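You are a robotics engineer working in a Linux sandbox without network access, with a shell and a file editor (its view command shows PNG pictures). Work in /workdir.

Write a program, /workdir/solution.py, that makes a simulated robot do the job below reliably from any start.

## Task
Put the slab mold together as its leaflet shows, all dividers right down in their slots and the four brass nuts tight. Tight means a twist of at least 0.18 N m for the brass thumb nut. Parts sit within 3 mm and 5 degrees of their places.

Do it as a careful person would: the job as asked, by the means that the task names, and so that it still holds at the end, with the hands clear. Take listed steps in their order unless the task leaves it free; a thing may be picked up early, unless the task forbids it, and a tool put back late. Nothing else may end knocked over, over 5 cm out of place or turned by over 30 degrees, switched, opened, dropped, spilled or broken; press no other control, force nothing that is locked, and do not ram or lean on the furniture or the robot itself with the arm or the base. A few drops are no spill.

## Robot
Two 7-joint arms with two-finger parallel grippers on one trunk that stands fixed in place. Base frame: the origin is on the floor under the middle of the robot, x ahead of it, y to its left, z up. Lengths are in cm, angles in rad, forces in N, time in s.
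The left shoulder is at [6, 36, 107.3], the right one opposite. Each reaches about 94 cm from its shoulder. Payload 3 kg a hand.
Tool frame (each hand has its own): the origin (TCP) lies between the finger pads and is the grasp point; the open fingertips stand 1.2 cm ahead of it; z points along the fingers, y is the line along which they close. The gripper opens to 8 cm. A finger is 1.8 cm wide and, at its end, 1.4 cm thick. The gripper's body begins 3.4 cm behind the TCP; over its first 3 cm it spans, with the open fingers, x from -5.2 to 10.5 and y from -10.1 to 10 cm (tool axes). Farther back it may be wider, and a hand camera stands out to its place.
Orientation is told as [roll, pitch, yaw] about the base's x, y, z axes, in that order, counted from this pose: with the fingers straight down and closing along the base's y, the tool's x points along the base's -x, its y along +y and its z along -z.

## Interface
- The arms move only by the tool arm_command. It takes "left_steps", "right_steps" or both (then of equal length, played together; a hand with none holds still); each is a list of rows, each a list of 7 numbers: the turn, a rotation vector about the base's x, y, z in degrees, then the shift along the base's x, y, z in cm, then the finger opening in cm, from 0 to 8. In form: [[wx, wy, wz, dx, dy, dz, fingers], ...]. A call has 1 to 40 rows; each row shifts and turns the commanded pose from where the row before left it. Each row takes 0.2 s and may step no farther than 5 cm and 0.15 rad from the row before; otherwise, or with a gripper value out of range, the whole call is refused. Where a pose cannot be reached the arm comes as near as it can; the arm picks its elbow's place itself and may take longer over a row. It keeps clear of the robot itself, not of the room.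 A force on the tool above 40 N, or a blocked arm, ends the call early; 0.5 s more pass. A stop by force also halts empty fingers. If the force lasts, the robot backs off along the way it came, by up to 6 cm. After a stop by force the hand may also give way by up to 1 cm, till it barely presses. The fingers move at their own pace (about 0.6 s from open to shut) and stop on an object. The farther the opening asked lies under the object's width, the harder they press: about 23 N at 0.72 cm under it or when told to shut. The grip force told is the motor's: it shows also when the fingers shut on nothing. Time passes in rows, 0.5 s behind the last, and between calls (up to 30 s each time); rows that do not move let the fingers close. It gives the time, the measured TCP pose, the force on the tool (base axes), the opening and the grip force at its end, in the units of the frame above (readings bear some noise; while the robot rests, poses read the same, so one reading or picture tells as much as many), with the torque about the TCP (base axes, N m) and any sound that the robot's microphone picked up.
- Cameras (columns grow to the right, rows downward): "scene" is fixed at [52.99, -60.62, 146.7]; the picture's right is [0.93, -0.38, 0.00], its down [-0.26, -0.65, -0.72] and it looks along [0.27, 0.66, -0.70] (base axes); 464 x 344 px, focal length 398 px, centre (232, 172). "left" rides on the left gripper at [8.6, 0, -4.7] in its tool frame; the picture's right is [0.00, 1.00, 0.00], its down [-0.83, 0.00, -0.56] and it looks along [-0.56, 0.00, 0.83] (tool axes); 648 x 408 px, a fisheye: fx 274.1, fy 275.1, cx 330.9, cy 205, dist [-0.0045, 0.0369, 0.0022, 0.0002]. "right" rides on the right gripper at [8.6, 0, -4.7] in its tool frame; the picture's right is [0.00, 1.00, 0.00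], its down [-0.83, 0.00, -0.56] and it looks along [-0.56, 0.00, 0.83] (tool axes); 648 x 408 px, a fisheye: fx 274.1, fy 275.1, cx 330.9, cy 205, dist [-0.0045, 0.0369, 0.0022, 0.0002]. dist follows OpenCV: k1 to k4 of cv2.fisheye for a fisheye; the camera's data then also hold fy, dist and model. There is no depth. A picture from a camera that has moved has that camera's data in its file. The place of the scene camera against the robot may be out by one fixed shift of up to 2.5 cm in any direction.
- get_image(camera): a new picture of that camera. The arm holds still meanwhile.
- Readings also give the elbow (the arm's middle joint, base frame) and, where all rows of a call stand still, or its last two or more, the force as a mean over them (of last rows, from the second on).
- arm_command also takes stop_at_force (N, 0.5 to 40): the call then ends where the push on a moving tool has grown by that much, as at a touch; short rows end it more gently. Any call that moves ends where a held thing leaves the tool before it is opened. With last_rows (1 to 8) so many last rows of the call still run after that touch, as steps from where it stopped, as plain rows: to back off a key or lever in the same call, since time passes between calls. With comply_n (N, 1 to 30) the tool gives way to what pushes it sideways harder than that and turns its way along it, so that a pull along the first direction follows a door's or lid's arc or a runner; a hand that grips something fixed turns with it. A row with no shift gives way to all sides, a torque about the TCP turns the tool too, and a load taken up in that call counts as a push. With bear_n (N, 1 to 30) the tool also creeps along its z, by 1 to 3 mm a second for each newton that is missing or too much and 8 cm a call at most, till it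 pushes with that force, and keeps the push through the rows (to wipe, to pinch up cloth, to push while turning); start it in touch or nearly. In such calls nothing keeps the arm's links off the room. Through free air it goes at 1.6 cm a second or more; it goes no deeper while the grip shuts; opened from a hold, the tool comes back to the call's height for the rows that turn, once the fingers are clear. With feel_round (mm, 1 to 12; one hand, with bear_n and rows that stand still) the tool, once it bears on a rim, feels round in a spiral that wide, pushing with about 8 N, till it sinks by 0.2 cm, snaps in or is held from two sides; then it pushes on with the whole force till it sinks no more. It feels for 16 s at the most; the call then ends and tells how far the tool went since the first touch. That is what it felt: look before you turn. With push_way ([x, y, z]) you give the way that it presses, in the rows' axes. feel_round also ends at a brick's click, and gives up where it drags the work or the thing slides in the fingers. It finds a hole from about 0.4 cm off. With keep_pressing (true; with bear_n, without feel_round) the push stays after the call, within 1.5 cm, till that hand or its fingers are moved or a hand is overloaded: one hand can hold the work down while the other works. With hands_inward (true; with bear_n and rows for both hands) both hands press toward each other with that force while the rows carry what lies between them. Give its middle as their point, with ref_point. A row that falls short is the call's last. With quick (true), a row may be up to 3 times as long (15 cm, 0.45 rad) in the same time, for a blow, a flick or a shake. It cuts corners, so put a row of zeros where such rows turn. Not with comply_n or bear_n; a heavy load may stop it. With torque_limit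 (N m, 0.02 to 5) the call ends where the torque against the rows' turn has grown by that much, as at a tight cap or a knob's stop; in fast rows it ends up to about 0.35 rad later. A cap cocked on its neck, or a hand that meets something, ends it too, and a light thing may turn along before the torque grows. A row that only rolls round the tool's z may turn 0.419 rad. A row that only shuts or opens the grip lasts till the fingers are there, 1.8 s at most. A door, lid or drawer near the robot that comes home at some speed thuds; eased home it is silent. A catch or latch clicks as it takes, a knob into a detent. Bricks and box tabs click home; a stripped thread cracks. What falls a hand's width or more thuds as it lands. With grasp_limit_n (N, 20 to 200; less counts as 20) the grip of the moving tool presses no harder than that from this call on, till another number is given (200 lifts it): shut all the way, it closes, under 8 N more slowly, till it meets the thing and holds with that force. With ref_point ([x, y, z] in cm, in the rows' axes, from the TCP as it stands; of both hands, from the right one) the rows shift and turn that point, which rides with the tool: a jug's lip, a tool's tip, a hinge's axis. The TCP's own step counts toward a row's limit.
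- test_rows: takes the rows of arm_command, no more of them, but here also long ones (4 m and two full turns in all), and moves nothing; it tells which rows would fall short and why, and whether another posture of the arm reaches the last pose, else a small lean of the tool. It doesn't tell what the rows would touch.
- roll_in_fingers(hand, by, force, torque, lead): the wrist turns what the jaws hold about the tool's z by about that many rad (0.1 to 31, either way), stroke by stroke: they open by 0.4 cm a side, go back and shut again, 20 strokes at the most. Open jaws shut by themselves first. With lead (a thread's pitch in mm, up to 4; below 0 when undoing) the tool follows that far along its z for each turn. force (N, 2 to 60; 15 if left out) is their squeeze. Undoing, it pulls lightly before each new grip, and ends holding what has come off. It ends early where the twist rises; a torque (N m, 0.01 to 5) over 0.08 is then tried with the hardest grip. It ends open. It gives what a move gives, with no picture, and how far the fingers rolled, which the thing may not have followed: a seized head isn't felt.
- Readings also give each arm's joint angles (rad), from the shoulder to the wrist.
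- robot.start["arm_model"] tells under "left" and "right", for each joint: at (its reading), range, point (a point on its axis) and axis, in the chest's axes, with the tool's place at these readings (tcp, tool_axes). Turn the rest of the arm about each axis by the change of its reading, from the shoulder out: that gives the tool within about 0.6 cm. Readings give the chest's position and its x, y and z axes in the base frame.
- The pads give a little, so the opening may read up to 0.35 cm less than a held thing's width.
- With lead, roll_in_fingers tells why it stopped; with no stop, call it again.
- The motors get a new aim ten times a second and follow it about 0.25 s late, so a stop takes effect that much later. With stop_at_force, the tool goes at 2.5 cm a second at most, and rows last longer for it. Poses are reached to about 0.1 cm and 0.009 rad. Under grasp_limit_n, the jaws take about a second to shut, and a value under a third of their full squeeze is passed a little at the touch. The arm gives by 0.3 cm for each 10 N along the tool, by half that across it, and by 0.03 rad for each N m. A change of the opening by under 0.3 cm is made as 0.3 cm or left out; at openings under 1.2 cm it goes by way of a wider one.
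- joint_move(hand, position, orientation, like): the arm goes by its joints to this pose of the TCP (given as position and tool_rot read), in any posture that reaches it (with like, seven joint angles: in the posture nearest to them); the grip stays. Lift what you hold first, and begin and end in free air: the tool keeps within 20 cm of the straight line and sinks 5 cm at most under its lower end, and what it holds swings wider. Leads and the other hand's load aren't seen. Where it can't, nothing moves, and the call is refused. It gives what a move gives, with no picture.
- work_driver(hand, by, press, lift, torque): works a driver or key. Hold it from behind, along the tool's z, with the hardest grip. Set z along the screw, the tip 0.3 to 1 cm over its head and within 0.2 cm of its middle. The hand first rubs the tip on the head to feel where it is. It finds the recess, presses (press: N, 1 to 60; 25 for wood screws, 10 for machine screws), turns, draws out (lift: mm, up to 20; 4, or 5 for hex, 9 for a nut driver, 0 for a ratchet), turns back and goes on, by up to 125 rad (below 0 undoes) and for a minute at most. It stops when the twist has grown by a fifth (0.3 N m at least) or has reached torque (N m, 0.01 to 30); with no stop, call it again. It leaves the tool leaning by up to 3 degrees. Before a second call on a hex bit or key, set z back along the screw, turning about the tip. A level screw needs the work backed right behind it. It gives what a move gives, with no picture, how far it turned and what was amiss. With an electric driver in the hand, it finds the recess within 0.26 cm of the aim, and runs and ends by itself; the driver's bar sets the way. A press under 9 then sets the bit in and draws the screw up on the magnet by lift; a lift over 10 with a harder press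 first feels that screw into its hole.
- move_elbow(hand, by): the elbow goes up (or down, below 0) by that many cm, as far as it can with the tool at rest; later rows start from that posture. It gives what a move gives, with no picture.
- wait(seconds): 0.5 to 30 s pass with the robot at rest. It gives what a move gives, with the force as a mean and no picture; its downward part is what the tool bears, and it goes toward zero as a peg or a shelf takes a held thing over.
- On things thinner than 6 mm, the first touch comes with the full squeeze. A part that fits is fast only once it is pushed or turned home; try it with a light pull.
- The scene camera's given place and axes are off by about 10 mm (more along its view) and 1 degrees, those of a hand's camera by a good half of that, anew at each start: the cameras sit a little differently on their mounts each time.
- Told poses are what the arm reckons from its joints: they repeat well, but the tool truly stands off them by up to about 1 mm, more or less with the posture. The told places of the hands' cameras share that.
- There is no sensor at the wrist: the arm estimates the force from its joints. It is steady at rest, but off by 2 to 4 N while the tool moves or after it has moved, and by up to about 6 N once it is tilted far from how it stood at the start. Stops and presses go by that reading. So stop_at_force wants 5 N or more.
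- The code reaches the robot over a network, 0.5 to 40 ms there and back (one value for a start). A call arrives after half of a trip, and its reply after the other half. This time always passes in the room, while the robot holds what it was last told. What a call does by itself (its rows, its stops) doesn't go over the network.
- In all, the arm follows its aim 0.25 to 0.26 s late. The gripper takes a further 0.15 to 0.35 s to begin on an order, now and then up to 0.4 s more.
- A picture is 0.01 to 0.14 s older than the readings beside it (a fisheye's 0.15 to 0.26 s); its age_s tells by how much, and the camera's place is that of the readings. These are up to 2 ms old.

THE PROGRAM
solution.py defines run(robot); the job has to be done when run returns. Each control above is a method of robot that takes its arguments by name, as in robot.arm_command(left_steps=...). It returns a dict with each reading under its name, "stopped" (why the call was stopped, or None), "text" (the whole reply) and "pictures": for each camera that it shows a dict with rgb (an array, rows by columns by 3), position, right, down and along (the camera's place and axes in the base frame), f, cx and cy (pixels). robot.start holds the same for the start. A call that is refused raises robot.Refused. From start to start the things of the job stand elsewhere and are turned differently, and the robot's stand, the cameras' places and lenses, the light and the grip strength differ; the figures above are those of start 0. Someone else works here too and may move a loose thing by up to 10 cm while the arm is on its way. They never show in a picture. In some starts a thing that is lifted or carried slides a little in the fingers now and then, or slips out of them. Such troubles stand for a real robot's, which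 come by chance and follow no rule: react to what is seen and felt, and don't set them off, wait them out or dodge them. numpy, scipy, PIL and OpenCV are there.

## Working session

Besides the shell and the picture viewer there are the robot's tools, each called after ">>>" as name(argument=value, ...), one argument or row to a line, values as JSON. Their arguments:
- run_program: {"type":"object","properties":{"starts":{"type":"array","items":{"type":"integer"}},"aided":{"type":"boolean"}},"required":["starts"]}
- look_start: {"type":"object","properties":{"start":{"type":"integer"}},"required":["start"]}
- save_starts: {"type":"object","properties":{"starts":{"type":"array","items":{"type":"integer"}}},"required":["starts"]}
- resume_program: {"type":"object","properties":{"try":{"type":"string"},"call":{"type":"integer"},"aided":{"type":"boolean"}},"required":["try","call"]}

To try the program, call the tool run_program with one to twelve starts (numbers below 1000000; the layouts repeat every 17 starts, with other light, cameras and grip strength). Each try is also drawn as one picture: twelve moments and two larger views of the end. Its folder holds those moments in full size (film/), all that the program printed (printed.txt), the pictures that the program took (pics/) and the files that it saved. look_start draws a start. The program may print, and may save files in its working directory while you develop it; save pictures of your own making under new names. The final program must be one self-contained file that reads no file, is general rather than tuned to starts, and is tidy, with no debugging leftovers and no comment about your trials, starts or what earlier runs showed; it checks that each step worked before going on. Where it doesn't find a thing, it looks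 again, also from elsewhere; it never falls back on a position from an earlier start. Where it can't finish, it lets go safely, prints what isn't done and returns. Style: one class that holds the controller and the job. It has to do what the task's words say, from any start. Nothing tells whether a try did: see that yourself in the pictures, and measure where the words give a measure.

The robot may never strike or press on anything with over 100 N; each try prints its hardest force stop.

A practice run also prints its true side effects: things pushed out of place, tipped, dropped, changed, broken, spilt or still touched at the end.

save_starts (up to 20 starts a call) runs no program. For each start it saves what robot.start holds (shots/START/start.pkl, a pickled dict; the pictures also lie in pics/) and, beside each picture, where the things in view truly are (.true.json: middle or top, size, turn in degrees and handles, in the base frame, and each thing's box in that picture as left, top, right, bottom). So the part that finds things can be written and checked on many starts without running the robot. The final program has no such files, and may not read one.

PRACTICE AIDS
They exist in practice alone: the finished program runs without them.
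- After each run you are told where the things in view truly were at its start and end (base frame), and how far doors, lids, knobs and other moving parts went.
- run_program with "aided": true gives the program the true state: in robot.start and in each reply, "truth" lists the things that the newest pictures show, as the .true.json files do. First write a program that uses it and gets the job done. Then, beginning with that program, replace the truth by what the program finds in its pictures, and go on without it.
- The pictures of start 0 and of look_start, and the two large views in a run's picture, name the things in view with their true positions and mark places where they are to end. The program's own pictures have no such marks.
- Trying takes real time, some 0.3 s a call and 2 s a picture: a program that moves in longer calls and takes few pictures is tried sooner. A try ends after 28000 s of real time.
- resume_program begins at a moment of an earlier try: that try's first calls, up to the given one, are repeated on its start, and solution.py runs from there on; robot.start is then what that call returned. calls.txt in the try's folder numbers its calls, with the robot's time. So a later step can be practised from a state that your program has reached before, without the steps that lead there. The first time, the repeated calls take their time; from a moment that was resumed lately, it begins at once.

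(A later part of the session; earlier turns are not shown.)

View /workdir/start0/pics/000_scene.png

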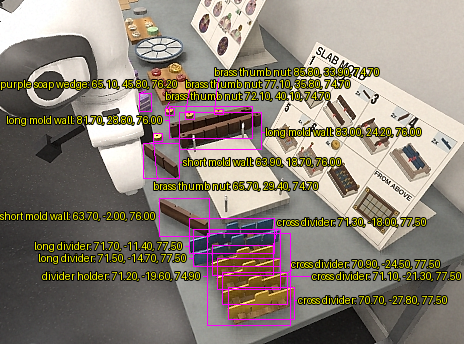

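```bash
cd /workdir && ls; ls dev; ls runs/016_start34; cat runs/016_start34/printed.txt | tail -20
```

```text
dev
pics
runs
shots
solution.py
src
src_v1
src_v2
start0
v
K0.pkl
basic.py
build.py
c1.py
dumps.py
ed.py
eng.py
eng2.py
fit.pkl
g0.pkl
g1.pkl
g1.py
g10.pkl
g12.pkl
g13.pkl
g14.pkl
g16.pkl
g2.py
g3.pkl
g3.py
g4.pkl
g4.py
g6.pkl
g8.pkl
g9.pkl
lay.py
lib.py
mont.py
off.py
sol.py
t_cal.py
t_cal2.py
t_edge.py
t_find.py
t_held.py
t_map.py
t_mold.py
t_moved.py
t_plan.py
t_round.py
t_track.py
tail.py
w0.pkl
w1.pkl
w10.pkl
w12.pkl
w13.pkl
w14.pkl
w16.pkl
w3.pkl
w4.pkl
w6.pkl
w8.pkl
w9.pkl
x_nut.py
calls.txt
ck0.pkl
ck1.pkl
ck10.pkl
ck11.pkl
ck12.pkl
ck13.pkl
ck14.pkl
ck15.pkl
ck2.pkl
ck3.pkl
ck4.pkl
ck5.pkl
ck6.pkl
ck7.pkl
ck8.pkl
ck9.pkl
dump
film
film.png
fit
log.txt
pics
printed.txt
solution.py
ALL DONE real 2319
```

```bash
cd /workdir && cut -c1-190 runs/016_start34/log.txt | head -70; tail -3 runs/016_start34/log.txt
```

```text
101 120s found missing [] b(80,7)81 l(83,24)90 l(82,29)89 s(64,19)94 s(64,-2)91 b(72,-15)92 b(72,-11)85 y(71,-18)85 y(71,-28)85 y(71,-25)85 y(71,-21)82 n(77,36)76 n(66,30)89 n(72,40)71 n(86,
101 120s found missing [] b(80,7)81 l(83,24)90 l(82,29)89 s(64,19)94 s(64,-2)91 b(72,-15)92 b(72,-11)85 y(71,-18)85 y(71,-28)85 y(71,-25)85 y(71,-21)82 n(77,36)76 n(66,30)89 n(72,40)71 n(86,
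101 120s === STEP 0 the first long wall
108 164s   measure True long[T] m0.86 n409 [81.59 28.88 73.91 0.03 0.04 -1.86] E[-0.11 0.08 -0.09] y0.1 t0
112 169s   measure True long[T] m0.80 n234 [81.59 28.87 73.96 -0.05 0.17 -1.94] E[-0.11 0.07 -0.04] y0.1 t0
114 171s approach True long left cost 1.7 off 0.0 lean 0 skew 0.00 [81.59 28.87 73.96]
115 173s grip left 0.0 1.8 34.0
119 177s   measure True long[left] m0.85 n166 [0.06 0.03 -0.08 0.00 -0.35 -0.06] E[-0.06 -0.03 0.01] y0.1 t0
128 188s   measure True base[T] m0.87 n793 [79.94 6.85 73.83 0.06 -0.07 90.15] E[-0.06 0.05 -0.12] y0.1 t0
130 190s   measure True long[left] m0.71 n193 [0.12 0.02 -0.11 0.00 -0.30 0.06] E[0.05 0.13 0.04] y0.0 t0
134 195s   lined up [-0.00 0.02 0.00 -0.00 -0.02 0.01]
135 202s STOP arm_command stopped in row 31 (left hand): force's line, as far along as t
135 202s NOT ARRIVED left [72.95  6.73 78.95] [73.07, 6.68, 79.38]  [1.0, -0.1, 1.3]
135 202s   lowered False [-0.03 -0.03 0.45 -0.04 -0.07 0.37] h -0.25 F [1.0, -0.1, 1.3] M [0.14, 0.17, 0.25]
135 202s INSERT long True 0 [-0.04 -0.03 0.20 -0.04 -0.07 0.12]
136 204s grip left 2.7 2.7 0.1
138 207s === STEP 1 drawing the base within reach
144 214s   measure True short[T] m0.91 n279 [63.81 18.70 73.88 0.39 0.17 -66.94] E[-0.09 -0.02 -0.12] y0.1 t0
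148 220s   measure True short[T] m0.76 n258 [63.88 18.59 73.89 -0.08 -0.23 -67.09] E[-0.02 -0.10 -0.11] y-0.1 t0
150 221s approach True short left cost -1.4 off 0.0 lean 0 skew 0.00 [63.88 18.59 73.89]
151 223s grip left 0.0 1.21 33.8
155 228s   measure True short[left] m0.85 n199 [0.10 0.02 -0.16 0.27 -0.14 -0.01] E[0.01 0.08 0.00] y0.0 t1
161 239s grip left 2.1 2.11 0.1
169 250s   measure True short[T] m0.98 n267 [63.65 -1.95 73.89 -0.10 -0.27 125.14] E[-0.05 0.05 -0.11] y0.1 t0
173 257s   measure True short[T] m0.79 n169 [63.68 -2.03 73.93 -0.25 -0.25 125.10] E[-0.03 -0.03 -0.07] y0.1 t0
175 258s approach True short left cost 3.8 off 2.8 lean -15 skew 0.00 [63.68 -2.03 73.93]
176 260s grip left 0.0 1.21 34.2
180 265s   measure True short[left] m0.84 n115 [0.01 0.03 -0.10 -0.02 -0.49 0.02] E[0.06 -0.05 -0.10] y0.1 t0
186 278s grip left 2.1 2.11 0.1
192 284s   measure True long[B] m0.87 n387 [-0.08 6.90 2.26 -0.20 -0.08 -0.00] E[-0.07 0.08 -0.03] y0.1 t0 b85/427
196 289s   measure True long[B] m0.73 n241 [-0.07 6.90 2.29 0.02 0.08 -0.01] E[-0.07 0.05 -0.05] y0.1 t0 b72/123
198 290s approach True long left cost 1.3 off 0.0 lean 0 skew 0.00 [73.03  6.75 76.15]
199 292s grip left 0.0 1.8 33.7
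201 300s grip left 2.7 2.7 0.0
205 304s   measure True base[T] m0.74 n499 [66.59 6.82 73.88 0.09 -0.14 90.28] E[-0.01 0.01 -0.07] y0.3 t0 l91/401
205 304s === STEP 2 the second long wall
211 312s   measure True long[T] m0.96 n400 [82.99 24.25 73.90 -0.11 -0.11 2.68] E[-0.01 0.06 -0.10] y-0.3 t0
215 318s   measure True long[T] m0.61 n268 [83.02 24.16 73.96 -1.38 -0.20 2.62] E[0.01 0.01 -0.04] y-0.4 t0
217 320s approach True long left cost 2.0 off -0.0 lean -5 skew 0.00 [83.02 24.16 73.96]
218 322s grip left 0.0 1.8 33.7
222 326s   measure True long[left] m0.76 n203 [-0.16 0.02 -0.23 0.11 0.23 0.03] E[-0.05 0.06 -0.00] y-0.5 t1
231 338s   measure True base[T] m0.74 n358 [66.55 6.83 73.79 0.11 -0.11 90.40] E[-0.05 0.02 -0.16] y0.4 t0 l86/896
233 339s   measure True long[left] m0.69 n202 [-0.15 0.01 -0.24 -0.04 0.31 0.01] E[-0.02 0.07 -0.06] y-0.5 t0
262 366s   lined up [0.04 -0.07 -0.11 0.04 -0.15 -0.00]
263 373s STOP arm_command stopped in row 30 (left hand): force's line, as far along as t
263 373s NOT ARRIVED left [73.47  7.11 79.01] [73.44, 7.01, 79.22]  [-0.6, 0.2, 2.8]
263 373s   lowered False [0.01 0.02 0.40 0.01 -0.01 0.46] h -0.29 F [-0.6, 0.2, 2.8] M [0.35, 0.09, 0.08]
263 373s INSERT long True 0 [0.02 0.02 0.15 0.01 -0.01 0.21]
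264 375s grip left 2.7 2.7 0.0
266 378s === STEP 3 short wall 1
270 382s   measure True short[B] m0.90 n277 [-0.05 1.94 2.29 0.29 0.05 -179.74] E[-0.09 0.05 -0.12] y-0.3 t0
274 386s   measure True short[B] m0.71 n258 [-0.11 1.93 2.35 -0.44 -0.21 -179.77] E[-0.08 0.00 -0.06] y-0.4 t0
276 388s approach True short left cost 2.1 off 0.0 lean 0 skew 0.00 [64.62  6.7  76.14]
277 390s grip left 0.0 1.21 33.3
281 394s   measure True short[left] m0.86 n215 [0.08 0.02 -0.07 0.34 -0.12 -0.02] E[-0.01 0.00 0.01] y0.5 t1
290 404s   measure True base[T] m0.89 n613 [66.54 6.84 73.86 0.05 0.01 90.34] E[-0.06 0.04 -0.09] y0.3 t0 l91/1169 l94/589
292 405s   measure True short[left] m0.87 n213 [0.07 0.02 -0.08 0.09 -0.06 0.04] E[-0.04 0.11 -0.03] y0.5 t0
316 428s   lined up [0.01 0.05 0.04 0.01 0.04 -0.00]
317 434s   lowered True [0.07 0.03 0.38 0.07 0.02 0.37] h -0.22 F [0.2, -1.2, 9.0] M [0.43, 0.26, -0.02]
317 434s INSERT short True 0 [0.07 0.03 0.13 0.07 0.02 0.12]
318 436s grip left 2.1 2.11 0.1
320 440s === STEP 4 short wall 2
326 447s   measure True short[B] m0.82 n268 [0.00 -1.97 2.25 0.07 -0.07 0.16] E[-0.09 -0.05 -0.09] y0.5 t0
330 452s   measure True short[B] m0.77 n260 [-0.06 -1.98 2.26 -0.06 0.15 0.12] E[-0.08 -0.10 -0.08] y0.4 t0
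332 454s approach True short left cost 1.5 off 0.0 lean 0 skew 0.00 [68.52  6.79 76.12]
333 456s grip left 0.0 1.21 34.1
337 460s   measure True short[left] m0.86 n206 [0.09 0.02 -0.02 -0.13 -0.02 0.05] E[0.03 0.03 0.01] y0.1 t0
346 470s   measure True base[T] m0.81 n440 [66.54 6.88 73.88 0.03 0.05 90.30] E[-0.06 0.08 -0.07] y0.3 t0 l94/1102 l90/573 s91/623
348 471s   measure True short[left] m0.88 n201 [0.08 0.03 -0.01 -0.04 0.13 0.02] E[-0.09 0.06 -0.03] y-0.0 t0
352 477s   lined up [0.01 0.02 -0.01 0.01 0.02 0.01]
854 2004s grip left 2.7 2.67 0.0
858 2008s   measure True base[T] m0.89 n163 [79.75 6.81 73.87 -0.00 -0.07 90.00] E[-0.06 0.11 -0.08] y-0.0 t0 l92/438 l78/305 s81/230 s90/108 b80/307 b85/255 y88/181 y83/198 y89/246 y78/230 n71/82 n67/25 n50/36 n67/61
858 2008s end ALL DONE
```

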